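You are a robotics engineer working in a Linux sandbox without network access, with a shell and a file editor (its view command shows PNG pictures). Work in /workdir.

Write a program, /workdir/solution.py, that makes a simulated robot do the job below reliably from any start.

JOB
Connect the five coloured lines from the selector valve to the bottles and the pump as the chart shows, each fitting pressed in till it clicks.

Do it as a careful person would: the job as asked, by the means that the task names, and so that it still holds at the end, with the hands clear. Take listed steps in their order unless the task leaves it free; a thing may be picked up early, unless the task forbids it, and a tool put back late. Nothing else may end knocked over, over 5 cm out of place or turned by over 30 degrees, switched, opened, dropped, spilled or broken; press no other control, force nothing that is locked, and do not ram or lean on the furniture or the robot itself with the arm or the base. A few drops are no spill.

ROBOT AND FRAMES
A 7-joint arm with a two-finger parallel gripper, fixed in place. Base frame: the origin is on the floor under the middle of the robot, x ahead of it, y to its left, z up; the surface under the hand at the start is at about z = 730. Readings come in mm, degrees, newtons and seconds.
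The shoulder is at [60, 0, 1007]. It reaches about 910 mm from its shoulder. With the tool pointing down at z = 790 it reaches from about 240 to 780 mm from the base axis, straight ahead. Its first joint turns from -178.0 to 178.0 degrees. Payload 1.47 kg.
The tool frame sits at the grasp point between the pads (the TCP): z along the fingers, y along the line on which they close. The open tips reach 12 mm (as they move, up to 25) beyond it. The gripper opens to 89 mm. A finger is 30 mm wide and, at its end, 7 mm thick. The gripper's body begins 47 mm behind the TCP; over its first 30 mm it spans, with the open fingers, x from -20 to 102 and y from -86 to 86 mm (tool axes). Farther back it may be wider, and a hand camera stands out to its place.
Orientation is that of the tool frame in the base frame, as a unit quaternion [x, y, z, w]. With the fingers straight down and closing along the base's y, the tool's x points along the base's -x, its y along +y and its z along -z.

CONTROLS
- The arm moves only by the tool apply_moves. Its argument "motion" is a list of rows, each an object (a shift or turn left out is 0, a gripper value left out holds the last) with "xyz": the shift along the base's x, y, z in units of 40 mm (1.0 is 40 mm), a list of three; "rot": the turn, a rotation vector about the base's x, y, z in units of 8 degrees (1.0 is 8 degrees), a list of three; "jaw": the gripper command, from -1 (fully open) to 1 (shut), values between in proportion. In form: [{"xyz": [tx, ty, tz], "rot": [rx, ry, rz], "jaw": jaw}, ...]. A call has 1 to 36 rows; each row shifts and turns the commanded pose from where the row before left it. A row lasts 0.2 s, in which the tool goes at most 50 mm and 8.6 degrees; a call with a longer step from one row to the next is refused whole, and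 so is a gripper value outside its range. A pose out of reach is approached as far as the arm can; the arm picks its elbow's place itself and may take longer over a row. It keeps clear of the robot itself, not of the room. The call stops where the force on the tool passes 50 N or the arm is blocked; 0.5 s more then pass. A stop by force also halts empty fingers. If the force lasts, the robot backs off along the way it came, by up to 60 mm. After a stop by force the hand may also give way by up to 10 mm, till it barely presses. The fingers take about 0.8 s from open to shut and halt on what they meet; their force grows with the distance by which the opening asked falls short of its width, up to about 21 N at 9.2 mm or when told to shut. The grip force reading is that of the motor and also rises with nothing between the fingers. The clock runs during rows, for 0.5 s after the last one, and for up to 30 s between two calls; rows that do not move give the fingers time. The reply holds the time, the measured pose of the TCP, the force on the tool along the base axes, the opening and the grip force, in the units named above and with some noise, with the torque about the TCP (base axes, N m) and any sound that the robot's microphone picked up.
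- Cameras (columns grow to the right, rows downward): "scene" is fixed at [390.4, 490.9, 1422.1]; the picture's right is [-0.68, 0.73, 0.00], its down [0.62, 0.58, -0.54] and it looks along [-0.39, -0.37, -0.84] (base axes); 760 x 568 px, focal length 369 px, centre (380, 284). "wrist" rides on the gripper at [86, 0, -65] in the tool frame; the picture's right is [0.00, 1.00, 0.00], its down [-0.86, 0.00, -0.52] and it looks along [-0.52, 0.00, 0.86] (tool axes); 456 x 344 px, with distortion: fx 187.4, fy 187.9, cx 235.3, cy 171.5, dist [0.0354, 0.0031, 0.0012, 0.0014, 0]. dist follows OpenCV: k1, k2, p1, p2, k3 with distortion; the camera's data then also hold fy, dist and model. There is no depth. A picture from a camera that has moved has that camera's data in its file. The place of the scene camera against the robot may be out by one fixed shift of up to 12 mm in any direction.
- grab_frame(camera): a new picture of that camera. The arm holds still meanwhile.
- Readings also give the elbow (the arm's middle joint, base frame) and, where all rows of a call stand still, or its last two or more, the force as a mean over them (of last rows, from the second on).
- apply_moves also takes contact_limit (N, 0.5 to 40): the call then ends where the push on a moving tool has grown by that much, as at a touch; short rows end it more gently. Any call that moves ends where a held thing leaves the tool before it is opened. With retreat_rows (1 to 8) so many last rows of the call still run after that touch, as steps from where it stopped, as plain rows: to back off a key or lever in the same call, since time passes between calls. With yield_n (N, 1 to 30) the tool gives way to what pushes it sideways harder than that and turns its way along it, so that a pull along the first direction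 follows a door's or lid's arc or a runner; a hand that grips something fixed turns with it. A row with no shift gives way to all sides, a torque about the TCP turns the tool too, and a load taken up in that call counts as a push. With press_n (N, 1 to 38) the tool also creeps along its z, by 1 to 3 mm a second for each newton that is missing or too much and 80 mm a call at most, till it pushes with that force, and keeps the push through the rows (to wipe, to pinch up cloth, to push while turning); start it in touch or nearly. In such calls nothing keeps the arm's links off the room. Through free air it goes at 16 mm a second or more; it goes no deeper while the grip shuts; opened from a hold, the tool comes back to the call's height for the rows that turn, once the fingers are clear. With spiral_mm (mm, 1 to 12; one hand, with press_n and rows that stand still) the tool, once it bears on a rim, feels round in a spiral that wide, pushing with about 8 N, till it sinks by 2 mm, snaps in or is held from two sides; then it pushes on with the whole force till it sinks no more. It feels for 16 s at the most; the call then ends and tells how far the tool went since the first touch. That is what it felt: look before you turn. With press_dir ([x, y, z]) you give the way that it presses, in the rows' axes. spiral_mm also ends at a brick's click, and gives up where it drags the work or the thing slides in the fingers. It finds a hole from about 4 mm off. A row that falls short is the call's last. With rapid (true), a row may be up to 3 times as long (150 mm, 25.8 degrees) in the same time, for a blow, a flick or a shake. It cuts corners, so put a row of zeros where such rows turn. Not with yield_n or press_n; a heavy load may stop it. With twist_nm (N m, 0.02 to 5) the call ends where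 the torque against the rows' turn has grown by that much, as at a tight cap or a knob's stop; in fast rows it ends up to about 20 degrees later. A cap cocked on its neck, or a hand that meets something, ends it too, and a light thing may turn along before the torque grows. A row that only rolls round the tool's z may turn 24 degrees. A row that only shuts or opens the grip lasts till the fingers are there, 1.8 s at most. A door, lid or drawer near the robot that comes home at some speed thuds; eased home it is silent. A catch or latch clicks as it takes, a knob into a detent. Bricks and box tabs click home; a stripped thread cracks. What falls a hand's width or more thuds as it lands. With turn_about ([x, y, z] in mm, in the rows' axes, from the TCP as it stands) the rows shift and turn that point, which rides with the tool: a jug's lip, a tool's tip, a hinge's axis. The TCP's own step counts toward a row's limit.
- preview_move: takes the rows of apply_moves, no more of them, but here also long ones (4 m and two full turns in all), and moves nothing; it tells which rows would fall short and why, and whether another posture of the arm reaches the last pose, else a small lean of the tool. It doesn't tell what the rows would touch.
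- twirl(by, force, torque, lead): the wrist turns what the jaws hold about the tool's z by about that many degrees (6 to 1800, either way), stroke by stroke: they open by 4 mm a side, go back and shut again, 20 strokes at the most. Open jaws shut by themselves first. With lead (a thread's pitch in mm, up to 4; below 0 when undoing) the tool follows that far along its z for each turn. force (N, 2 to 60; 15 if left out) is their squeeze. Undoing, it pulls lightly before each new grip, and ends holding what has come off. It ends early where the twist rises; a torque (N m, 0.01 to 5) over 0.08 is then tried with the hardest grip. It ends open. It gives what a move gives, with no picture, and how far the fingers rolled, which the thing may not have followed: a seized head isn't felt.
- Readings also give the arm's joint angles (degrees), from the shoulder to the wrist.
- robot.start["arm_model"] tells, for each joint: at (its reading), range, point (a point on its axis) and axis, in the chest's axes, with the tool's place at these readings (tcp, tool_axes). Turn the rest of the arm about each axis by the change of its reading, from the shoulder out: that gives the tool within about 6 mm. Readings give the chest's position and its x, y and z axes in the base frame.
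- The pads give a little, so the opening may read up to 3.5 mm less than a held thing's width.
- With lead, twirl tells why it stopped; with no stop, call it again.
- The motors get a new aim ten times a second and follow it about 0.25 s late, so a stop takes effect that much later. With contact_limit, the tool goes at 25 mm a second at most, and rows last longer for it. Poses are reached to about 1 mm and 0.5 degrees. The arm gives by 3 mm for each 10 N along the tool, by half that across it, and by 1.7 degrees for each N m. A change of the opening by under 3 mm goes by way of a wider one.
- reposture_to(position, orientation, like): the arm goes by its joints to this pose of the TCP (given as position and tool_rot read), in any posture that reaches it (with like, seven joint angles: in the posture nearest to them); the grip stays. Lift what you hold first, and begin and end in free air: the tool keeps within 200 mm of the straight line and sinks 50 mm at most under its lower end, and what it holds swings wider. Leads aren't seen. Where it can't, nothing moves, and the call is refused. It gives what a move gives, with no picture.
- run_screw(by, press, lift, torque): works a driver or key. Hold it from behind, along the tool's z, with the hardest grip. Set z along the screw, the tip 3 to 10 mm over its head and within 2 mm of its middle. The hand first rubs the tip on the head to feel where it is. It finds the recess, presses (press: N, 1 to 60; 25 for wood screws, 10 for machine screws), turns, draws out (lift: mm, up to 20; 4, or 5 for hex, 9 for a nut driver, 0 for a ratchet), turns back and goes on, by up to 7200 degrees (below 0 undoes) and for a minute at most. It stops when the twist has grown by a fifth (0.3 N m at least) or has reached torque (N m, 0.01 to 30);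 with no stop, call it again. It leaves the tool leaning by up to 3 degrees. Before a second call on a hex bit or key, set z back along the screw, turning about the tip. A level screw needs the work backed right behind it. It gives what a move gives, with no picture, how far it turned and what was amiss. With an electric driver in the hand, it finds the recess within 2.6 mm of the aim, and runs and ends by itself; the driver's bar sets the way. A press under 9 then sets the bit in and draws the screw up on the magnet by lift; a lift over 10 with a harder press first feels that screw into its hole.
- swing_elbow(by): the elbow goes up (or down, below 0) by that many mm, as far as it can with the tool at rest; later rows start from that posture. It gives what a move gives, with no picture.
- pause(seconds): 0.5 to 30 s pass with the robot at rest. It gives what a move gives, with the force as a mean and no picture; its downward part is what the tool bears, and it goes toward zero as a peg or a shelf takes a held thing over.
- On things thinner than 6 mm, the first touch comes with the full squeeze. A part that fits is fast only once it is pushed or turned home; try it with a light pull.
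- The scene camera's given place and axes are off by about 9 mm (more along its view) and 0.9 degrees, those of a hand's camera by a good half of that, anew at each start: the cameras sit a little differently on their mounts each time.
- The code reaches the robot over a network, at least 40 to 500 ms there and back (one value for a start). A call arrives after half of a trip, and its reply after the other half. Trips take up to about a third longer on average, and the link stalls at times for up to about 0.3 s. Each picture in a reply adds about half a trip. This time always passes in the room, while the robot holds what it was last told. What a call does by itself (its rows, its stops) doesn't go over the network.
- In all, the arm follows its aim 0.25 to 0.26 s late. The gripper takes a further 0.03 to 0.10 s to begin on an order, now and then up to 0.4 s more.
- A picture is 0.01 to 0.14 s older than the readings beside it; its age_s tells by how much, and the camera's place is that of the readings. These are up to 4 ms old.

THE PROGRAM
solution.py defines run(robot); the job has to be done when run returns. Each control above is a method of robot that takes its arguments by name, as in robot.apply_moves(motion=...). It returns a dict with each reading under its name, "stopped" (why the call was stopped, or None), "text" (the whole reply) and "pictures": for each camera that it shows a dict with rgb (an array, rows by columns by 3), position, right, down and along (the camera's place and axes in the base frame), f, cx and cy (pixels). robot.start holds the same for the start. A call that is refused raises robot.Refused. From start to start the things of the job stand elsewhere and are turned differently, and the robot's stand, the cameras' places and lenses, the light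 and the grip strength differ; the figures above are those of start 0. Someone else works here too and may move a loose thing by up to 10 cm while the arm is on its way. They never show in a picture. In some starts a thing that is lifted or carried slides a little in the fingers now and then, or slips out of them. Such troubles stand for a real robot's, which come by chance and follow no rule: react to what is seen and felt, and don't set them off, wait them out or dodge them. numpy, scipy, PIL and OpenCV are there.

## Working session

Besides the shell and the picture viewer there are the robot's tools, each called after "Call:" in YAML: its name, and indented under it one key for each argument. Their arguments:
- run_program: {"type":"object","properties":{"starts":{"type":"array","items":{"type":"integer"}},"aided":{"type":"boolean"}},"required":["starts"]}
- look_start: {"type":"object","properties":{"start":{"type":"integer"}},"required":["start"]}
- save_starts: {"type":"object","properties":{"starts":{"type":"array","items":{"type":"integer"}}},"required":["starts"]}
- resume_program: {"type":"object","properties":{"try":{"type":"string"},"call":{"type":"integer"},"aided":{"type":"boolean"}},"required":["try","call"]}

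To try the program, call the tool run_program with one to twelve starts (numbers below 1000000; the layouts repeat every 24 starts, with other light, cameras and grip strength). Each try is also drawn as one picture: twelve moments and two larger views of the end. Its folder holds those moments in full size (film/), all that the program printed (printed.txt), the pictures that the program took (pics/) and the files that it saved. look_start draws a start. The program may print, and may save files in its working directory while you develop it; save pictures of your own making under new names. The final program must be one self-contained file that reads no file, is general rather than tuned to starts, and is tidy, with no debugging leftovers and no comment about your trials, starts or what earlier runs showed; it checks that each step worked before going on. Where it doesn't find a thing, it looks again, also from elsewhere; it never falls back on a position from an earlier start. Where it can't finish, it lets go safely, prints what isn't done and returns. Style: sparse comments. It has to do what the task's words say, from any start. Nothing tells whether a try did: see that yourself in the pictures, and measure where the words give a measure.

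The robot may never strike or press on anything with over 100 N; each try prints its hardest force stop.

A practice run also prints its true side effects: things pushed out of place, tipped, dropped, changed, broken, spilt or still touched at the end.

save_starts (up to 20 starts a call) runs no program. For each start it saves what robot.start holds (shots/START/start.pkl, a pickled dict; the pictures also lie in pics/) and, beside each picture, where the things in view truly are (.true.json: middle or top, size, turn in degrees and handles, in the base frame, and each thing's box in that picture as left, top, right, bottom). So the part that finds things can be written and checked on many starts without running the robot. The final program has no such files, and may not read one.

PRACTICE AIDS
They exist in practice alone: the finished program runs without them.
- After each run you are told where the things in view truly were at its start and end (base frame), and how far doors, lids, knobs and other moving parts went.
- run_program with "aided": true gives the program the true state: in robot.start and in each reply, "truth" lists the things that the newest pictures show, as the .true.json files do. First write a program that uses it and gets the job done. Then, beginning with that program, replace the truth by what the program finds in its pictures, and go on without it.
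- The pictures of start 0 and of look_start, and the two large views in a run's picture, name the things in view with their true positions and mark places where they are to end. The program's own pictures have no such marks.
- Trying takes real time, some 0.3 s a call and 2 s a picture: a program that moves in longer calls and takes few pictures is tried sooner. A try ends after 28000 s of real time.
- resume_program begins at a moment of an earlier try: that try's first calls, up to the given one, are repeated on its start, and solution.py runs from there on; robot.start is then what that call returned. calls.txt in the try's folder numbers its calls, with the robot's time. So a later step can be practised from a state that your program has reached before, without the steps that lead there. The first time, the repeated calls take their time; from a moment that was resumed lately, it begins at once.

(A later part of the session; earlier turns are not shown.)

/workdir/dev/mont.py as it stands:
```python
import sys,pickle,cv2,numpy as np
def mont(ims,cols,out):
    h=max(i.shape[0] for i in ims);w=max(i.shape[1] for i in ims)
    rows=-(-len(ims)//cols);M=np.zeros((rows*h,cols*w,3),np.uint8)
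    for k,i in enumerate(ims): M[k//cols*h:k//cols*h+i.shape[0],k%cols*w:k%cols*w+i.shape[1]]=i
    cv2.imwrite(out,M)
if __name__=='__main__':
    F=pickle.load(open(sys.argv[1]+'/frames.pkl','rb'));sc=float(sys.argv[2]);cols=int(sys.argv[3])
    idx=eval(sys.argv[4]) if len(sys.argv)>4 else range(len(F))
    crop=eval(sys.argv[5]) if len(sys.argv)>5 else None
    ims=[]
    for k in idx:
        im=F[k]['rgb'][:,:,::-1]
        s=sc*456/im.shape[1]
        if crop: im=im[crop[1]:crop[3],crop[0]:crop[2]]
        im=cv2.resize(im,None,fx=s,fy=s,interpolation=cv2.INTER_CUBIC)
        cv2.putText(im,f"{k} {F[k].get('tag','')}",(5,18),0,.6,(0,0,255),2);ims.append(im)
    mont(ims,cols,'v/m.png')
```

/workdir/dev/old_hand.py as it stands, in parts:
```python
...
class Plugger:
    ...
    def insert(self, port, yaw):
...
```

Call:
run_program:
  starts: [4250,4260,4261,4262,4263,4264,4265,4266,4267,4268,4269,4270]

```text
start 4250: the program ran to its end; ended at 1597 s after 984 calls; force stops 0; side effects: none; picture: runs/071_start4250/film.png
truly, at the start (base frame, mm): red line middle [156.0, 410.0, 732.0]; red fitting middle [297.0, 269.0, 736.0], turned 45.0 degrees; white line middle [218.0, 373.0, 732.0]; white fitting middle [91.0, 527.0, 736.0], turned 40.0 degrees; white fitting middle [346.0, 220.0, 736.0], turned 40.0 degrees; yellow line middle [189.0, 459.0, 733.0]; yellow fitting middle [334.0, 322.0, 737.0], turned 47.0 degrees; blue line middle [240.0, 422.0, 732.0]; blue fitting middle [118.0, 580.0, 736.0], turned 38.0 degrees; blue fitting middle [362.0, 263.0, 736.0], turned 38.0 degrees; green line middle [273.0, 504.0, 732.0]; green fitting middle [135.0, 649.0, 736.0], turned 44.0 degrees; green fitting middle [411.0,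 359.0, 736.0], turned 44.0 degrees
truly, at the end (base frame, mm): red line middle [337.0, 614.0, 857.0]; red fitting middle [261.0, 650.0, 850.0], turned 67.0 degrees; red fitting middle [326.0, 596.0, 800.0], turned -119.0 degrees; white line middle [390.0, 546.0, 853.0]; white fitting middle [370.0, 589.0, 800.0], turned 8.0 degrees; white fitting middle [392.0, 453.0, 840.0], turned -147.0 degrees; yellow line middle [459.0, 438.0, 866.0]; yellow fitting middle [377.0, 545.0, 800.0], turned 49.0 degrees; yellow fitting middle [458.0, 303.0, 850.0], turned -168.0 degrees; blue line middle [263.0, 631.0, 833.0]; blue fitting middle [201.0, 710.0, 850.0], turned 66.0 degrees; blue fitting middle [305.0, 556.0, 800.0], turned -134.0 degrees; green line middle [426.0, 455.0, 825.0]; green fitting middle [337.0, 525.0, 800.0], turned -97.0 degrees; green fitting middle [479.0, 418.0, 850.0], turned -123.0 degrees
All five lines are connected.

start 4260: the program ran to its end; ended at 1466 s after 1008 calls; force stops 0; side effects: none; picture: runs/071_start4260/film.png
truly, at the start (base frame, mm): red line middle [11.0, 457.0, 732.0]; red fitting middle [-131.0, 597.0, 736.0], turned 45.0 degrees; red fitting middle [153.0, 316.0, 736.0], turned 45.0 degrees; white line middle [94.0, 407.0, 732.0]; white fitting middle [-30.0, 564.0, 736.0], turned 38.0 degrees; white fitting middle [218.0, 250.0, 736.0], turned 38.0 degrees; yellow line middle [77.0, 488.0, 732.0]; yellow fitting middle [-61.0, 633.0, 736.0], turned 44.0 degrees; yellow fitting middle [215.0, 343.0, 736.0], turned 44.0 degrees; blue line middle [101.0, 551.0, 732.0]; blue fitting middle [-40.0, 692.0, 736.0], turned 45.0 degrees; blue fitting middle [243.0, 409.0, 736.0], turned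 45.0 degrees; green line middle [119.0, 585.0, 732.0]; green fitting middle [-23.0, 727.0, 736.0], turned 45.0 degrees; green fitting middle [260.0, 444.0, 736.0], turned 45.0 degrees
truly, at the end (base frame, mm): red line middle [196.0, 684.0, 848.0]; red fitting middle [119.0, 720.0, 850.0], turned 68.0 degrees; red fitting middle [184.0, 667.0, 800.0], turned -113.0 degrees; white line middle [283.0, 625.0, 896.0]; white fitting middle [229.0, 660.0, 800.0], turned 53.0 degrees; white fitting middle [251.0, 524.0, 840.0], turned -134.0 degrees; yellow line middle [322.0, 507.0, 859.0]; yellow fitting middle [235.0, 616.0, 800.0], turned 53.0 degrees; yellow fitting middle [317.0, 374.0, 850.0], turned -161.0 degrees; blue line middle [86.0, 730.0, 833.0]; blue fitting middle [59.0, 781.0, 850.0], turned 67.0 degrees; blue fitting middle [164.0, 627.0, 800.0], turned 112.0 degrees; green line middle [286.0, 526.0, 827.0]; green fitting middle [196.0, 595.0, 800.0], turned -82.0 degrees; green fitting middle [337.0, 489.0, 850.0], turned -126.0 degrees; line chart middle [393.0, 702.0, 863.0], turned -50.0 degrees
All five lines are connected.

start 4261: the program ran to its end; ended at 1923 s after 1128 calls; force stops 0; side effects: none; picture: runs/071_start4261/film.png
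truly, at the start (base frame, mm): red line middle [249.0, 376.0, 732.0]; red fitting middle [116.0, 526.0, 736.0], turned 42.0 degrees; red fitting middle [382.0, 227.0, 736.0], turned 42.0 degrees; white line middle [214.0, 458.0, 732.0]; white fitting middle [70.0, 595.0, 736.0], turned 46.0 degrees; white fitting middle [360.0, 320.0, 736.0], turned 46.0 degrees; yellow line middle [243.0, 498.0, 732.0]; yellow fitting middle [102.0, 639.0, 736.0], turned 45.0 degrees; yellow fitting middle [385.0, 356.0, 736.0], turned 45.0 degrees; blue line middle [278.0, 515.0, 732.0]; blue fitting middle [136.0, 657.0, 736.0], turned 45.0 degrees; blue fitting middle [419.0, 374.0, 736.0], turned 45.0 degrees; green line middle [289.0, 559.0, 732.0]; green fitting middle [145.0, 698.0, 736.0], turned 46.0 degrees; green fitting middle [433.0, 420.0, 736.0], turned 46.0 degrees
truly, at the end (base frame, mm): red line middle [373.0, 648.0, 855.0]; red fitting middle [297.0, 686.0, 850.0], turned 66.0 degrees; red fitting middle [361.0, 631.0, 800.0], turned -121.0 degrees; white line middle [466.0, 586.0, 888.0]; white fitting middle [405.0, 624.0, 800.0], turned 54.0 degrees; white fitting middle [428.0, 489.0, 840.0], turned -141.0 degrees; yellow line middle [436.0, 451.0, 828.0]; yellow fitting middle [412.0, 580.0, 800.0], turned 53.0 degrees; yellow fitting middle [494.0, 339.0, 850.0], turned -78.0 degrees; blue line middle [281.0, 694.0, 828.0]; blue fitting middle [236.0, 745.0, 850.0], turned 67.0 degrees; blue fitting middle [340.0, 591.0, 800.0], turned 9.0 degrees; green line middle [448.0, 498.0, 829.0]; green fitting middle [514.0, 453.0, 850.0], turned 60.0 degrees; green fitting middle [373.0, 560.0, 800.0], turned -134.0 degrees
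All five lines are connected.

start 4262: the program ran to its end; ended at 1579 s after 970 calls; force stops 0; side effects: none; picture: runs/071_start4262/film.png
truly, at the start (base frame, mm): red line middle [141.0, 360.0, 732.0]; red fitting middle [-9.0, 493.0, 736.0], turned 48.0 degrees; red fitting middle [291.0, 228.0, 736.0], turned 48.0 degrees; white line middle [106.0, 432.0, 732.0]; white fitting middle [-35.0, 574.0, 736.0], turned 45.0 degrees; white fitting middle [247.0, 290.0, 736.0], turned 45.0 degrees; yellow line middle [143.0, 454.0, 732.0]; yellow fitting middle [5.0, 599.0, 736.0], turned 44.0 degrees; yellow fitting middle [281.0, 309.0, 736.0], turned 44.0 degrees; blue line middle [167.0, 485.0, 732.0]; blue fitting middle [27.0, 628.0, 736.0], turned 44.0 degrees; blue fitting middle [307.0, 342.0, 736.0], turned 44.0 degrees; green line middle [203.0, 506.0, 732.0]; green fitting middle [63.0, 650.0, 736.0], turned 44.0 degrees; green fitting middle [342.0, 363.0, 736.0], turned 44.0 degrees
truly, at the end (base frame, mm): red line middle [267.0, 612.0, 854.0]; red fitting middle [190.0, 649.0, 850.0], turned 68.0 degrees; red fitting middle [255.0, 596.0, 800.0], turned -119.0 degrees; white line middle [363.0, 549.0, 886.0]; white fitting middle [299.0, 589.0, 800.0], turned 53.0 degrees; white fitting middle [322.0, 453.0, 840.0], turned -149.0 degrees; yellow line middle [391.0, 428.0, 864.0]; yellow fitting middle [306.0, 545.0, 800.0], turned 0.0 degrees; yellow fitting middle [388.0, 303.0, 850.0], turned -174.0 degrees; blue line middle [177.0, 648.0, 818.0]; blue fitting middle [130.0, 710.0, 850.0], turned 67.0 degrees; blue fitting middle [235.0, 556.0, 800.0], turned -80.0 degrees; green line middle [348.0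, 455.0, 825.0]; green fitting middle [266.0, 525.0, 800.0], turned -133.0 degrees; green fitting middle [408.0, 418.0, 851.0], turned -122.0 degrees
All five lines are connected.

start 4263: the program ran to its end; ended at 1736 s after 1013 calls; force stops 0; side effects: none; picture: runs/071_start4263/film.png
truly, at the start (base frame, mm): red line middle [144.0, 400.0, 732.0]; red fitting middle [0.0, 539.0, 736.0], turned 46.0 degrees; red fitting middle [289.0, 262.0, 736.0], turned 46.0 degrees; white line middle [231.0, 388.0, 732.0]; white fitting middle [97.0, 535.0, 736.0], turned 42.0 degrees; white fitting middle [366.0, 240.0, 736.0], turned 42.0 degrees; yellow line middle [205.0, 448.0, 732.0]; yellow fitting middle [65.0, 591.0, 736.0], turned 44.0 degrees; yellow fitting middle [344.0, 304.0, 736.0], turned 44.0 degrees; blue line middle [229.0, 491.0, 732.0]; blue fitting middle [84.0, 629.0, 736.0], turned 46.0 degrees; blue fitting middle [374.0, 353.0, 736.0], turned 46.0 degrees; green line middle [268.0, 514.0, 732.0]; green fitting middle [125.0, 654.0, 736.0], turned 45.0 degrees; green fitting middle [410.0, 373.0, 736.0], turned 45.0 degrees
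truly, at the end (base frame, mm): red line middle [338.0, 611.0, 850.0]; red fitting middle [261.0, 650.0, 850.0], turned 67.0 degrees; red fitting middle [326.0, 596.0, 800.0], turned -120.0 degrees; white line middle [432.0, 549.0, 889.0]; white fitting middle [370.0, 589.0, 800.0], turned 54.0 degrees; white fitting middle [392.0, 453.0, 840.0], turned -148.0 degrees; yellow line middle [464.0, 434.0, 859.0]; yellow fitting middle [377.0, 545.0, 800.0], turned 46.0 degrees; yellow fitting middle [459.0, 303.0, 850.0], turned -168.0 degrees; blue line middle [247.0, 651.0, 817.0]; blue fitting middle [201.0, 710.0, 850.0], turned 67.0 degrees; blue fitting middle [306.0, 556.0, 800.0], turned -45.0 degrees; green line middle [430.0, 435.0, 833.0]; green fitting middle [337.0, 525.0, 800.0], turned -178.0 degrees; green fitting middle [479.0, 418.0, 850.0], turned -123.0 degrees
All five lines are connected.

start 4264: the program ran to its end; ended at 1572 s after 967 calls; force stops 0; side effects: none; picture: runs/071_start4264/film.png
truly, at the start (base frame, mm): red line middle [124.0, 334.0, 732.0]; red fitting middle [-19.0, 474.0, 736.0], turned 46.0 degrees; red fitting middle [267.0, 195.0, 736.0], turned 46.0 degrees; white line middle [186.0, 345.0, 732.0]; white fitting middle [47.0, 489.0, 736.0], turned 44.0 degrees; white fitting middle [325.0, 201.0, 736.0], turned 44.0 degrees; yellow line middle [163.0, 426.0, 732.0]; yellow fitting middle [22.0, 568.0, 736.0], turned 45.0 degrees; yellow fitting middle [304.0, 285.0, 736.0], turned 45.0 degrees; blue line middle [207.0, 445.0, 732.0]; blue fitting middle [66.0, 586.0, 736.0], turned 45.0 degrees; blue fitting middle [349.0, 303.0, 736.0], turned 45.0 degrees; green line middle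 [233.0, 484.0, 732.0]; green fitting middle [95.0, 629.0, 736.0], turned 44.0 degrees; green fitting middle [371.0, 339.0, 736.0], turned 44.0 degrees; line chart middle [512.0, 657.0, 863.0], turned -38.0 degrees
truly, at the end (base frame, mm): red line middle [303.0, 577.0, 857.0]; red fitting middle [225.0, 614.0, 850.0], turned 69.0 degrees; red fitting middle [290.0, 561.0, 800.0], turned -121.0 degrees; white line middle [407.0, 507.0, 876.0]; white fitting middle [335.0, 554.0, 800.0], turned 2.0 degrees; white fitting middle [357.0, 418.0, 840.0], turned -154.0 degrees; yellow line middle [426.0, 392.0, 862.0]; yellow fitting middle [341.0, 510.0, 800.0], turned -5.0 degrees; yellow fitting middle [424.0, 268.0, 850.0], turned 178.0 degrees; blue line middle [217.0, 609.0, 816.0]; blue fitting middle [165.0, 674.0, 850.0], turned 68.0 degrees; blue fitting middle [270.0, 521.0, 800.0], turned -95.0 degrees; green line middle [390.0, 402.0, 839.0]; green fitting middle [302.0, 489.0, 800.0], turned 174.0 degrees; green fitting middle [444.0, 382.0, 851.0], turned -123.0 degrees
All five lines are connected.

start 4265: the program ran to its end; ended at 1870 s after 1079 calls; force stops 0; side effects: none; picture: runs/071_start4265/film.png
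truly, at the start (base frame, mm): red line middle [258.0, 400.0, 733.0]; red fitting middle [99.0, 518.0, 736.0], turned 51.0 degrees; red fitting middle [423.0, 289.0, 736.0], turned 52.0 degrees; white line middle [217.0, 463.0, 732.0]; white fitting middle [72.0, 600.0, 736.0], turned 46.0 degrees; white fitting middle [357.0, 321.0, 736.0], turned 42.0 degrees; yellow line middle [247.0, 489.0, 732.0]; yellow fitting middle [107.0, 631.0, 736.0], turned 45.0 degrees; yellow fitting middle [388.0, 347.0, 736.0], turned 45.0 degrees; blue line middle [278.0, 515.0, 732.0]; blue fitting middle [136.0, 657.0, 736.0], turned 45.0 degrees; blue fitting middle [419.0, 374.0, 736.0], turned 45.0 degrees; green line middle [292.0, 561.0, 732.0]; green fitting middle [146.0, 698.0, 736.0], turned 47.0 degrees; green fitting middle [437.0, 424.0, 736.0], turned 47.0 degrees
truly, at the end (base frame, mm): red line middle [394.0, 675.0, 876.0]; red fitting middle [296.0, 685.0, 850.0], turned 68.0 degrees; red fitting middle [361.0, 631.0, 800.0], turned -118.0 degrees; white line middle [475.0, 585.0, 868.0]; white fitting middle [405.0, 624.0, 800.0], turned 67.0 degrees; white fitting middle [428.0, 489.0, 840.0], turned -141.0 degrees; yellow line middle [443.0, 456.0, 826.0]; yellow fitting middle [412.0, 580.0, 800.0], turned 53.0 degrees; yellow fitting middle [494.0, 339.0, 850.0], turned -79.0 degrees; blue line middle [283.0, 688.0, 821.0]; blue fitting middle [236.0, 745.0, 850.0], turned 68.0 degrees; blue fitting middle [341.0, 591.0, 800.0], turned -36.0 degrees; green line middle [432.0, 485.0, 824.0]; green fitting middle [514.0, 453.0, 850.0], turned 54.0 degrees; green fitting middle [373.0, 560.0, 800.0], turned -177.0 degrees
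All five lines are connected.

start 4266: the program ran to its end; ended at 1472 s after 994 calls; force stops 0; side effects: none; picture: runs/071_start4266/film.png
truly, at the start (base frame, mm): red line middle [99.0, 486.0, 733.0]; red fitting middle [-60.0, 602.0, 736.0], turned 56.0 degrees; red fitting middle [217.0, 333.0, 736.0], turned 28.0 degrees; white line middle [142.0, 425.0, 732.0]; white fitting middle [-16.0, 545.0, 736.0], turned 50.0 degrees; white fitting middle [288.0, 294.0, 736.0], turned 37.0 degrees; yellow line middle [153.0, 508.0, 732.0]; yellow fitting middle [18.0, 656.0, 736.0], turned 43.0 degrees; yellow fitting middle [288.0, 361.0, 736.0], turned 43.0 degrees; blue line middle [172.0, 551.0, 732.0]; blue fitting middle [30.0, 692.0, 736.0], turned 45.0 degrees; blue fitting middle [313.0, 409.0, 736.0], turned 45.0 degrees; green line middle [193.0, 591.0, 732.0]; green fitting middle [52.0, 732.0, 736.0], turned 45.0 degrees; green fitting middle [334.0, 449.0, 736.0], turned 45.0 degrees; tip rack middle [605.0, 315.0, 757.0], turned -45.0 degrees
truly, at the end (base frame, mm): red line middle [289.0, 711.0, 860.0]; red fitting middle [190.0, 720.0, 850.0], turned 67.0 degrees; red fitting middle [255.0, 667.0, 800.0], turned -116.0 degrees; white line middle [349.0, 638.0, 867.0]; white fitting middle [299.0, 660.0, 800.0], turned 67.0 degrees; white fitting middle [322.0, 524.0, 840.0], turned -134.0 degrees; yellow line middle [390.0, 508.0, 870.0]; yellow fitting middle [306.0, 616.0, 800.0], turned 52.0 degrees; yellow fitting middle [388.0, 374.0, 850.0], turned -161.0 degrees; blue line middle [178.0, 729.0, 828.0]; blue fitting middle [130.0, 781.0, 850.0], turned 68.0 degrees; blue fitting middle [235.0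, 627.0, 800.0], turned -29.0 degrees; green line middle [357.0, 526.0, 823.0]; green fitting middle [266.0, 595.0, 800.0], turned -30.0 degrees; green fitting middle [408.0, 488.0, 850.0], turned -124.0 degrees
All five lines are connected.

start 4267: the program ran to its end; ended at 1574 s after 1114 calls; force stops 0; side effects: none; picture: runs/071_start4267/film.png
truly, at the start (base frame, mm): red line middle [206.0, 280.0, 732.0]; red fitting middle [71.0, 427.0, 736.0], turned 43.0 degrees; red fitting middle [341.0, 132.0, 736.0], turned 42.0 degrees; white line middle [162.0, 366.0, 732.0]; white fitting middle [20.0, 507.0, 736.0], turned 45.0 degrees; white fitting middle [304.0, 224.0, 736.0], turned 45.0 degrees; yellow line middle [210.0, 378.0, 732.0]; yellow fitting middle [70.0, 520.0, 736.0], turned 46.0 degrees; yellow fitting middle [331.0, 221.0, 736.0], turned 30.0 degrees; blue line middle [278.0, 351.0, 732.0]; blue fitting middle [157.0, 509.0, 736.0], turned 37.0 degrees; blue fitting middle [398.0, 190.0, 736.0], turned 33.0 degrees; green line middle [276.0, 438.0, 732.0]; green fitting middle [146.0, 590.0, 736.0], turned 40.0 degrees; green fitting middle [405.0, 285.0, 736.0], turned 40.0 degrees
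truly, at the end (base frame, mm): red line middle [355.0, 539.0, 886.0]; red fitting middle [261.0, 579.0, 850.0], turned 60.0 degrees; red fitting middle [325.0, 525.0, 800.0], turned -163.0 degrees; white line middle [376.0, 427.0, 812.0]; white fitting middle [392.0, 383.0, 840.0], turned 17.0 degrees; white fitting middle [370.0, 518.0, 800.0], turned 6.0 degrees; yellow line middle [448.0, 365.0, 897.0]; yellow fitting middle [377.0, 474.0, 800.0], turned -5.0 degrees; yellow fitting middle [459.0, 233.0, 850.0], turned -79.0 degrees; blue line middle [252.0, 572.0, 816.0]; blue fitting middle [201.0, 639.0, 850.0], turned 67.0 degrees; blue fitting middle [305.0, 486.0, 800.0], turned -103.0 degrees; green line middle [422.0, 381.0, 830.0]; green fitting middle [337.0, 454.0, 800.0], turned -106.0 degrees; green fitting middle [479.0, 347.0, 850.0], turned -132.0 degrees; line chart middle [552.0, 541.0, 863.0], turned -58.0 degrees
All five lines are connected.

start 4268: the program ran to its end; ended at 1330 s after 989 calls; force stops 0; side effects: none; picture: runs/071_start4268/film.png
truly, at the start (base frame, mm): red line middle [103.0, 443.0, 732.0]; red fitting middle [-42.0, 581.0, 736.0], turned 46.0 degrees; red fitting middle [248.0, 305.0, 736.0], turned 46.0 degrees; white line middle [156.0, 462.0, 732.0]; white fitting middle [15.0, 603.0, 736.0], turned 45.0 degrees; white fitting middle [295.0, 320.0, 736.0], turned 44.0 degrees; yellow line middle [200.0, 419.0, 734.0]; yellow fitting middle [85.0, 581.0, 736.0], turned -144.0 degrees; yellow fitting middle [324.0, 262.0, 736.0], turned 38.0 degrees; blue line middle [200.0, 499.0, 732.0]; blue fitting middle [61.0, 643.0, 736.0], turned 44.0 degrees; blue fitting middle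 [338.0, 355.0, 736.0], turned 44.0 degrees; green line middle [232.0, 549.0, 732.0]; green fitting middle [83.0, 682.0, 736.0], turned 48.0 degrees; green fitting middle [382.0, 417.0, 736.0], turned 48.0 degrees; tip rack middle [640.0, 279.0, 757.0], turned -45.0 degrees
truly, at the end (base frame, mm): red line middle [302.0, 648.0, 854.0]; red fitting middle [225.0, 685.0, 850.0], turned 69.0 degrees; red fitting middle [290.0, 631.0, 800.0], turned -118.0 degrees; white line middle [393.0, 585.0, 893.0]; white fitting middle [335.0, 624.0, 800.0], turned 55.0 degrees; white fitting middle [357.0, 489.0, 840.0], turned -140.0 degrees; yellow line middle [423.0, 468.0, 870.0]; yellow fitting middle [341.0, 580.0, 800.0], turned -37.0 degrees; yellow fitting middle [424.0, 339.0, 850.0], turned -123.0 degrees; blue line middle [213.0, 684.0, 819.0]; blue fitting middle [165.0, 745.0, 850.0], turned 69.0 degrees; blue fitting middle [270.0, 591.0, 800.0], turned -80.0 degrees; green line middle [390.0, 491.0, 825.0]; green fitting middle [301.0, 560.0, 800.0], turned -89.0 degrees; green fitting middle [443.0, 453.0, 850.0], turned -118.0 degrees
All five lines are connected.

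start 4269: the program ran to its end; ended at 1373 s after 1019 calls; force stops 0; side effects: none; picture: runs/071_start4269/film.png
truly, at the start (base frame, mm): red line middle [208.0, 331.0, 732.0]; red fitting middle [65.0, 471.0, 736.0], turned 45.0 degrees; red fitting middle [350.0, 191.0, 736.0], turned 45.0 degrees; white line middle [253.0, 343.0, 732.0]; white fitting middle [106.0, 478.0, 736.0], turned 51.0 degrees; white fitting middle [393.0, 200.0, 736.0], turned 43.0 degrees; yellow line middle [217.0, 411.0, 732.0]; yellow fitting middle [61.0, 537.0, 736.0], turned 56.0 degrees; yellow fitting middle [369.0, 280.0, 736.0], turned 50.0 degrees; blue line middle [296.0, 381.0, 732.0]; blue fitting middle [169.0, 536.0, 736.0], turned 39.0 degrees; blue fitting middle [422.0, 226.0, 736.0], turned 38.0 degrees; green line middle [293.0, 478.0, 732.0]; green fitting middle [147.0, 614.0, 736.0], turned 47.0 degrees; green fitting middle [440.0, 342.0, 736.0], turned 47.0 degrees; tip rack middle [711.0, 209.0, 757.0], turned -45.0 degrees
truly, at the end (base frame, mm): red line middle [395.0, 595.0, 882.0]; red fitting middle [296.0, 614.0, 850.0], turned 60.0 degrees; red fitting middle [361.0, 561.0, 800.0], turned -120.0 degrees; white line middle [478.0, 504.0, 862.0]; white fitting middle [405.0, 554.0, 800.0], turned 9.0 degrees; white fitting middle [428.0, 418.0, 840.0], turned -155.0 degrees; yellow line middle [434.0, 375.0, 826.0]; yellow fitting middle [412.0, 510.0, 800.0], turned 33.0 degrees; yellow fitting middle [494.0, 268.0, 850.0], turned -75.0 degrees; blue line middle [292.0, 602.0, 817.0]; blue fitting middle [236.0, 675.0, 850.0], turned 68.0 degrees; blue fitting middle [342.0, 521.0, 801.0], turned -139.0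 degrees; green line middle [460.0, 436.0, 861.0]; green fitting middle [514.0, 383.0, 850.0], turned 62.0 degrees; green fitting middle [372.0, 489.0, 800.0], turned 174.0 degrees
All five lines are connected.

start 4270: the program ran to its end; ended at 2245 s after 1510 calls; force stops 0; side effects: none; picture: runs/071_start4270/film.png
truly, at the start (base frame, mm): red line middle [80.0, 473.0, 732.0]; red fitting middle [-56.0, 620.0, 736.0], turned 43.0 degrees; red fitting middle [215.0, 326.0, 736.0], turned 43.0 degrees; white line middle [119.0, 498.0, 732.0]; white fitting middle [-22.0, 640.0, 736.0], turned 45.0 degrees; white fitting middle [261.0, 357.0, 736.0], turned 45.0 degrees; yellow line middle [137.0, 533.0, 732.0]; yellow fitting middle [-4.0, 675.0, 736.0], turned 45.0 degrees; yellow fitting middle [279.0, 392.0, 736.0], turned 45.0 degrees; blue line middle [172.0, 551.0, 732.0]; blue fitting middle [30.0, 692.0, 736.0], turned 45.0 degrees; blue fitting middle [313.0, 409.0, 736.0], turned 45.0 degrees; green line middle [202.0, 584.0, 732.0]; green fitting middle [63.0, 727.0, 736.0], turned 44.0 degrees; green fitting middle [342.0, 440.0, 736.0], turned 44.0 degrees
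truly, at the end (base frame, mm): red line middle [266.0, 685.0, 849.0]; red fitting middle [190.0, 720.0, 850.0], turned 69.0 degrees; red fitting middle [255.0, 667.0, 800.0], turned -112.0 degrees; white line middle [297.0, 597.0, 821.0]; white fitting middle [299.0, 660.0, 800.0], turned 9.0 degrees; white fitting middle [322.0, 524.0, 841.0], turned -133.0 degrees; yellow line middle [394.0, 507.0, 860.0]; yellow fitting middle [306.0, 616.0, 800.0], turned 53.0 degrees; yellow fitting middle [388.0, 374.0, 850.0], turned -162.0 degrees; blue line middle [182.0, 715.0, 816.0]; blue fitting middle [130.0, 781.0, 850.0], turned 68.0 degrees; blue fitting middle [235.0, 627.0, 800.0], turned -73.0 degrees; green line middle [350.0, 526.0, 819.0]; green fitting middle [266.0, 595.0, 800.0], turned -77.0 degrees; green fitting middle [408.0, 489.0, 850.0], turned -123.0 degrees; line chart middle [501.0, 669.0, 863.0], turned -55.0 degrees
All five lines are connected.
```

View /workdir/runs/071_start4270/film.png

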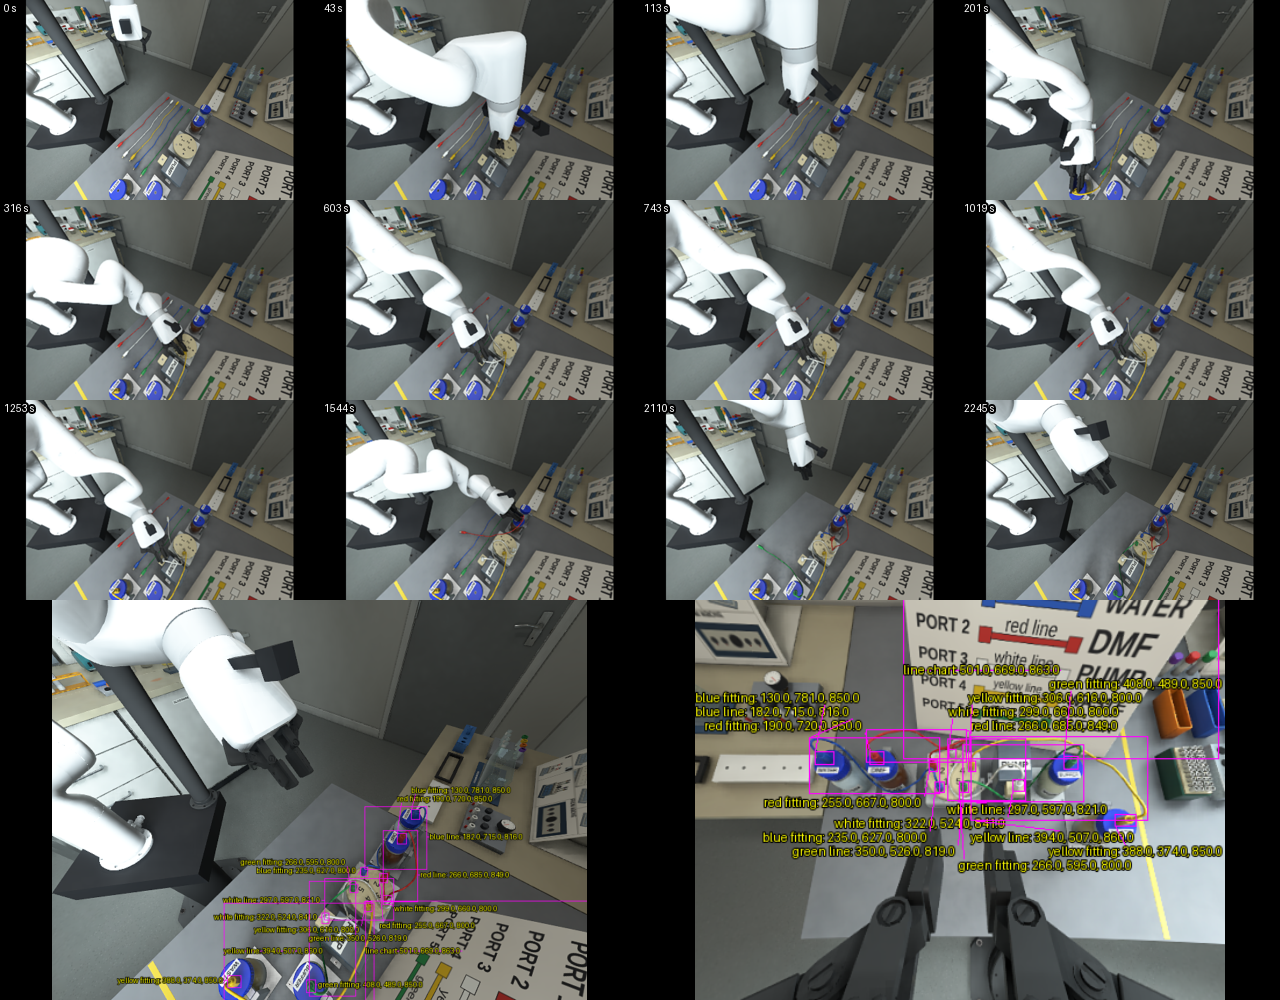

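```bash
cd /workdir; for r in runs/071_*; do echo $r $(ls $r/pics/*wrist.png | wc -l) $(cat $r/printed.txt | tr '\n' '|'); done; sed -n 700,704p runs/071_start4270/calls.txt | cut -c1-200; ls runs/071_start4270/pics | grep wrist.png | cut -d_ -f1 | sort -n | tr '\n' ' '; python3 -m pyflakes solution.py 2>&1 | head; awk 'length>140' solution.py | wc -l; grep -n "#" solution.py
```

```text
runs/071_start4250 72 All five lines are connected.|
runs/071_start4260 71 All five lines are connected.|
runs/071_start4261 72 All five lines are connected.|
runs/071_start4262 72 All five lines are connected.|
runs/071_start4263 72 All five lines are connected.|
runs/071_start4264 72 All five lines are connected.|
runs/071_start4265 83 All five lines are connected.|
runs/071_start4266 71 All five lines are connected.|
runs/071_start4267 83 All five lines are connected.|
runs/071_start4268 72 All five lines are connected.|
runs/071_start4269 72 All five lines are connected.|
runs/071_start4270 73 All five lines are connected.|
700 1046.3 s apply_moves
701 1047.8 s apply_moves
702 1049.3 s apply_moves
703 1050.8 s apply_moves
704 1052.3 s apply_moves
000 009 016 025 032 040 055 061 064 068 078 086 093 098 106 111 117 122 126 136 141 210 214 218 226 231 303 307 312 321 326 931 935 939 946 951 1020 1024 1028 1036 1041 1115 1119 1123 1128 1134 1196 1200 1204 1213 1218 1297 1301 1305 1311 1317 1382 1386 1390 1398 1403 1473 1477 1481 1489 1494 1552 1556 1560 1569 1574 1579 1583 
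python3.13: No module named pyflakes
0
18:# So far to either side the elbow is well clear of the stand's mast.
21:# Ports: height over the table; the valve's ports lie on a circle.
25:# Labels: how far behind its port each lies, and its width.
28:# Fittings: lengths of nose, body and cone, and radii.
32:# A tube runs straight for STUB from a fitting's middle. From there it drags the other fitting
33:# along when that is farther than TAUT, and pushes it away when it is nearer than SLACK.
39:# Tracing a tube: the step, and what a hidden stretch counts for.
42:# Fingers, nearly shut: reach beyond the TCP and half width.
46:# Grips: how far the fingers lean from square to a fitting, and roll about it.
47:# At a low port only a good lean keeps the hand off the table.
203:        # The stand's mast rises behind the shoulder, so the elbow stays ahead of it or well to its side.
322:                # A line that is lifted off the table swings for a moment.
419:        # An overexposed channel is taken to be as bright as the brightest.
746:        # The underside is in shadow, so the colour shows a little high.
797:        # A fitting that looks nearly level lies on one of its flats.
834:            # Any nearer are the robot's stand and the floor.
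917:                # A tube that leads off in a sharp bend cannot be followed.
1100:        # Where the lines lie at first there is certainly table.
1235:            # Where an end comes down is hard to foresee if it has to turn round.
1328:        # A tug at the tube draws its other end partly out.
1376:                # A fitting jumps home as it clicks, unless a tube is caught under its shoulder.
1583:            # As a last resort the hand may brush hanging tubes aside.
```

```bash
cd /workdir && ls runs/071_start4270/film; python3 - <<'E'
import sys,glob,cv2; sys.path.insert(0,'dev')
from mont import mont
F=sorted(glob.glob('runs/071_start4270/film/*'))
ims=[]
for f in F:
    im=cv2.imread(f)
    if im is None: continue
    print(f,im.shape,end='; ')
S=[f for f in F if f.endswith(('png','jpg')) and 'wrist' not in f]
for f in S[5:9]:
    im=cv2.imread(f); h,w=im.shape[:2]; ims.append(cv2.resize(im[int(h*.68):int(h*.92),int(w*.44):int(w*.68)],(456,344),interpolation=cv2.INTER_CUBIC))
for n in ('326','931'): ims.append(cv2.imread(f'runs/071_start4270/pics/{n}_wrist.png'))
mont(ims,3,'v/m.png')
E
grep -n -B1 -A22 "MOVE white pump" runs/065_start7200/dbg.txt | cut -c1-170 | head -60
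```

```text
00_0s.png
01_43s.png
02_113s.png
03_201s.png
04_316s.png
05_603s.png
06_743s.png
07_1019s.png
08_1253s.png
09_1544s.png
10_2110s.png
11_2245s.png
runs/071_start4270/film/00_0s.png (400, 640, 3); runs/071_start4270/film/01_43s.png (400, 640, 3); runs/071_start4270/film/02_113s.png (400, 640, 3); runs/071_start4270/film/03_201s.png (400, 640, 3); runs/071_start4270/film/04_316s.png (400, 640, 3); runs/071_start4270/film/05_603s.png (400, 640, 3); runs/071_start4270/film/06_743s.png (400, 640, 3); runs/071_start4270/film/07_1019s.png (400, 640, 3); runs/071_start4270/film/08_1253s.png (400, 640, 3); runs/071_start4270/film/09_1544s.png (400, 640, 3); runs/071_start4270/film/10_2110s.png (400, 640, 3); runs/071_start4270/film/11_2245s.png (400, 640, 3); 73-[722 963s v93] costs [('r', 201, '2', -24), ('r', 201, 'bottle', -41), ('r', -197, '2', 12), ('r', -197, 'bottle', -7), ('w', 106, '3', 3), ('w', 106, 'pump', -6), ('w
74:[722 963s v93] MOVE white pump grip (10, -6) hi [-180, -236, 77] via [-180, -210, 80] front [-136, -63, 154] yaw -28
75-[736 990s v95] close 0.75 [ 0.03 -0.24 -3.03] 13
76-[736 990s v95] fresh 0.76 [-0.07  0.08 -0.7 ] 23 24
77-[741 999s v95] touch [-0.96 -0.73 -0.52] [ 0.01 -0.33  0.21]
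78-[742 1001s v95] grasp [-0.96 -0.73 -0.52] [-0.03 -0.16  0.39] 12.9
79-[754 1016s v96] posture [ 88.   3.  -0. 135. -62.  46. 119.] [75.7, 3.1, 12.6, 135.4, -63.3, 46.3, 119.1]
80-[765 1031s v97] press -0.4/-0.3 -0.0/2.3 0.1/6.9 [ 0.13 -0.46] 12.9
81-[772 1041s v97] press -0.1/0.4 0.1/3.4 0.1/6.0 0.4/10.4 [-0.55  0.91] 12.9
82-[781 1054s v97] press -0.3/-0.2 0.4/2.6 0.8/4.8 1.0/8.6 [1.54 0.09] 12.9
83-[789 1066s v97] press -0.1/0.3 -0.0/3.4 0.1/8.2 [0.02 0.28] 12.9
84-[797 1078s v97] press -0.1/0.4 -0.0/2.8 0.1/6.6 [-0.29 -0.14] 12.9
85-[813 1101s v97] press -0.4/-0.5 0.6/2.5 0.9/3.5 2.5/4.5 3.1/7.5 3.6/11.0 4.0/12.4 4.0/16.9 4.5/21.1 [2.26 0.37] 12.4
86-[830 1126s v97] press -0.3/-0.2 0.2/2.8 0.2/5.5 0.4/9.2 [0.04 0.36] 12.4
87-[841 1143s v97] press -0.8/-0.1 0.1/2.7 0.2/6.0 0.4/9.3 [0.32 0.41] 12.4
88-[849 1154s v97] press -0.5/-0.5 -0.0/3.5 0.1/6.4 0.2/8.7 [0.1 0.2] 12.4
89-[863 1175s v97] press -1.6/-0.1 0.3/2.1 0.9/4.4 2.7/5.0 3.2/8.0 3.6/10.2 3.7/14.0 3.9/17.0 4.4/19.8 4.6/21.8 [1.27 1.79] 12.4
90-[871 1187s v97] TROUBLE clear port [-26.8   -8.12   0.  ] [26.8   8.12  0.  ]
91-[890 1215s v97]    at [1.36 0.61 0.84] [-0.1   0.05  0.11]
92-[929 1278s v97]    at [-0.23 -0.12  0.24] [ 0.01  0.22 -0.16]
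93-[947 1304s v97]    at [0.97 0.19 0.14] [-0.12 -0.31 -0.1 ]
94-[962 1324s v98] press -1.3/-0.0 0.8/1.6 1.2/5.1 2.6/4.9 3.6/8.1 3.9/11.0 4.1/14.5 4.4/16.9 4.7/20.4 [0.77 1.89] 12.4
95-[982 1354s v98] press -0.5/-0.0 0.3/1.0 2.3/3.6 2.8/5.2 3.7/8.8 3.9/11.2 4.4/15.3 4.8/18.0 4.6/19.5 5.0/22.1 [ 1.35 -1.96] 12.4
96-[998 1378s v98] press -0.7/-0.2 -0.0/2.6 0.1/6.8 [ 0.11 -0.47] 12.4
```

View /workdir/v/m.png

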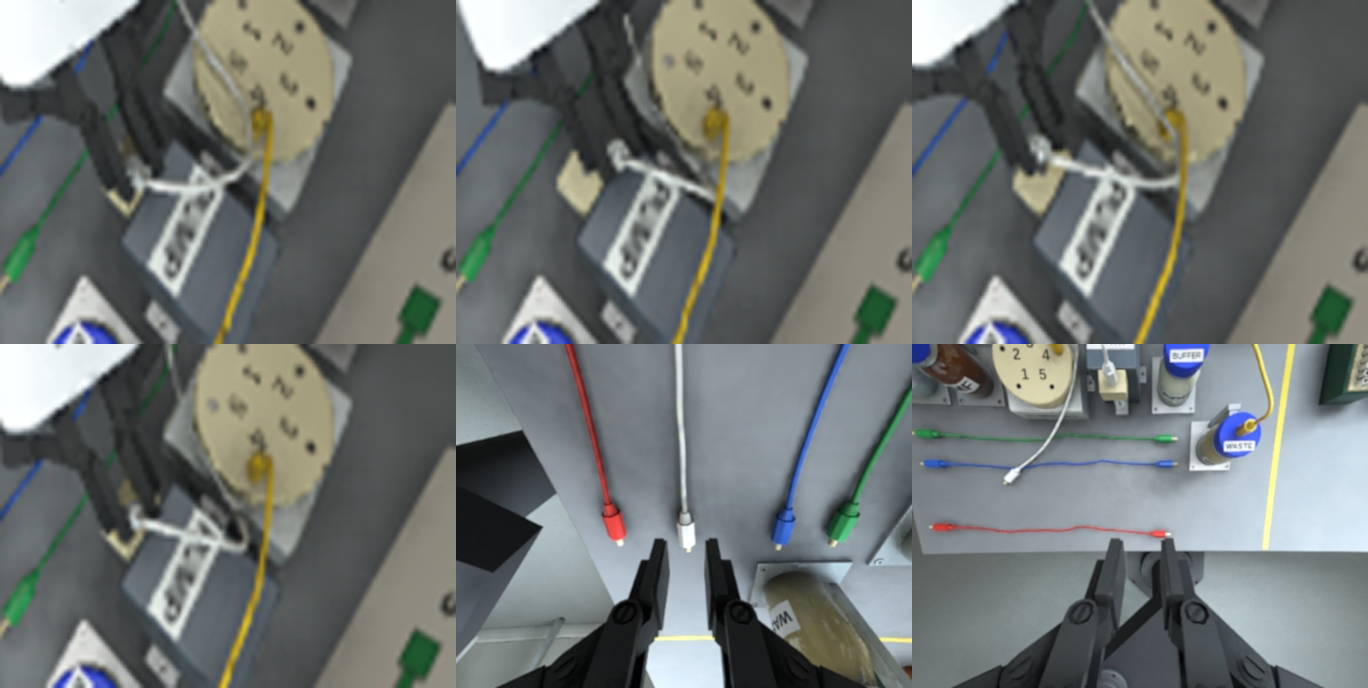

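```bash
cd /workdir && cmp solution.py dev/final_069.py && python3 - <<'E'
import ast,re,collections
s=open('solution.py').read(); t=ast.parse(s)
words=collections.Counter(re.findall(r'[A-Za-z_]\w*',s))
for n in ast.walk(t):
    if isinstance(n,(ast.FunctionDef,ast.ClassDef)) and words[n.name]<2 and n.name!='run': print('unused def',n.name)
    if isinstance(n,ast.Attribute) and isinstance(n.ctx,ast.Store) and words[n.attr]<2: print('unused attr',n.attr)
    if isinstance(n,ast.FunctionDef):
        st={x.id for x in ast.walk(n) if isinstance(x,ast.Name) and isinstance(x.ctx,ast.Store)}|{a.arg for a in n.args.args}
        ld={x.id for x in ast.walk(n) if isinstance(x,ast.Name) and isinstance(x.ctx,ast.Load)}
        if st-ld-{'_','self'}: print(n.name,st-ld-{'_','self'})
print([w for w in words if w.isupper() and len(w)>2 and words[w]<2 and re.search(r'^[A-Z_, ]*\b'+w+r'\b[A-Z_, ]* =',s,re.M)])
print(re.findall(r'open\(|truth|pickle|imwrite|sleep|dbg',s), len(s.splitlines()))
E
grep -n "print(" solution.py; sed -n '/^class Survey/,/def carve/p' solution.py
```

```text
[]
[] 1662
1608:            print(f"{colour} line: {trouble}")
1659:        print(f"Stopped: {trouble}")
1662:    print(f"Not connected: the {', '.join(left)} line(s)." if left else "All five lines are connected.")
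class Survey:
    """The fittings that lie on the table and their tubes, from several views."""

    def __init__(self, views, bench, free_ends):
        self.views, self.bench, self.blocks = views, bench, bench.blocks
        self.floor = bench.place(*np.mgrid[-320:100:5, -360:360:5][..., None])
        self.open_table = Block(bench.place(-180, 15), TABLE, 0, (110, 230), bench.yaw)
        self.hanging = Cloud([self.carve(colour, 17)[0] for colour in COLOURS if colour not in free_ends])
        self.fittings, self.tubes = {}, {}
        plans = [Plan(view, bench.place(-130, 0, BODY_R), 420, 1.6, blocks=self.blocks) for view in views]
        for plan in plans:
            # Any nearer are the robot's stand and the floor.
            plan.seen &= bench.depth(plan.points) > -360
        for colour, count in free_ends.items():
            guesses = self.guesses(colour, plans)
            fits = (max((fit_fitting(guess, views, self.blocks) for guess in ways), key=lambda f: f.quality) for ways in guesses)
            found = itertools.islice((fitting for fitting in fits if fitting.quality), count + 1)
            self.fittings[colour] = []
            for fitting in sorted(found, key=lambda f: -f.quality):
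                new = all(apart(fitting.centre, other.centre) > 12 for other in self.fittings[colour])
                if new and fitting.quality > 0.55 and fitting.centre[2] > TABLE + BODY_R / 2:
                    self.fittings[colour].append(fitting)
            ends = self.fittings[colour] = self.fittings[colour][:count]
            traces = [trace_tube(views, colour, end.tail, -end.axis, TUBE / max(len(ends), 1)) for end in ends or sum(guesses[:1], [])]
            self.tubes[colour] = np.vstack([np.zeros((0, 3))] + [plain_part(trace)[:, :3] for trace in traces])

    def carve(self, colour, lowest):
```

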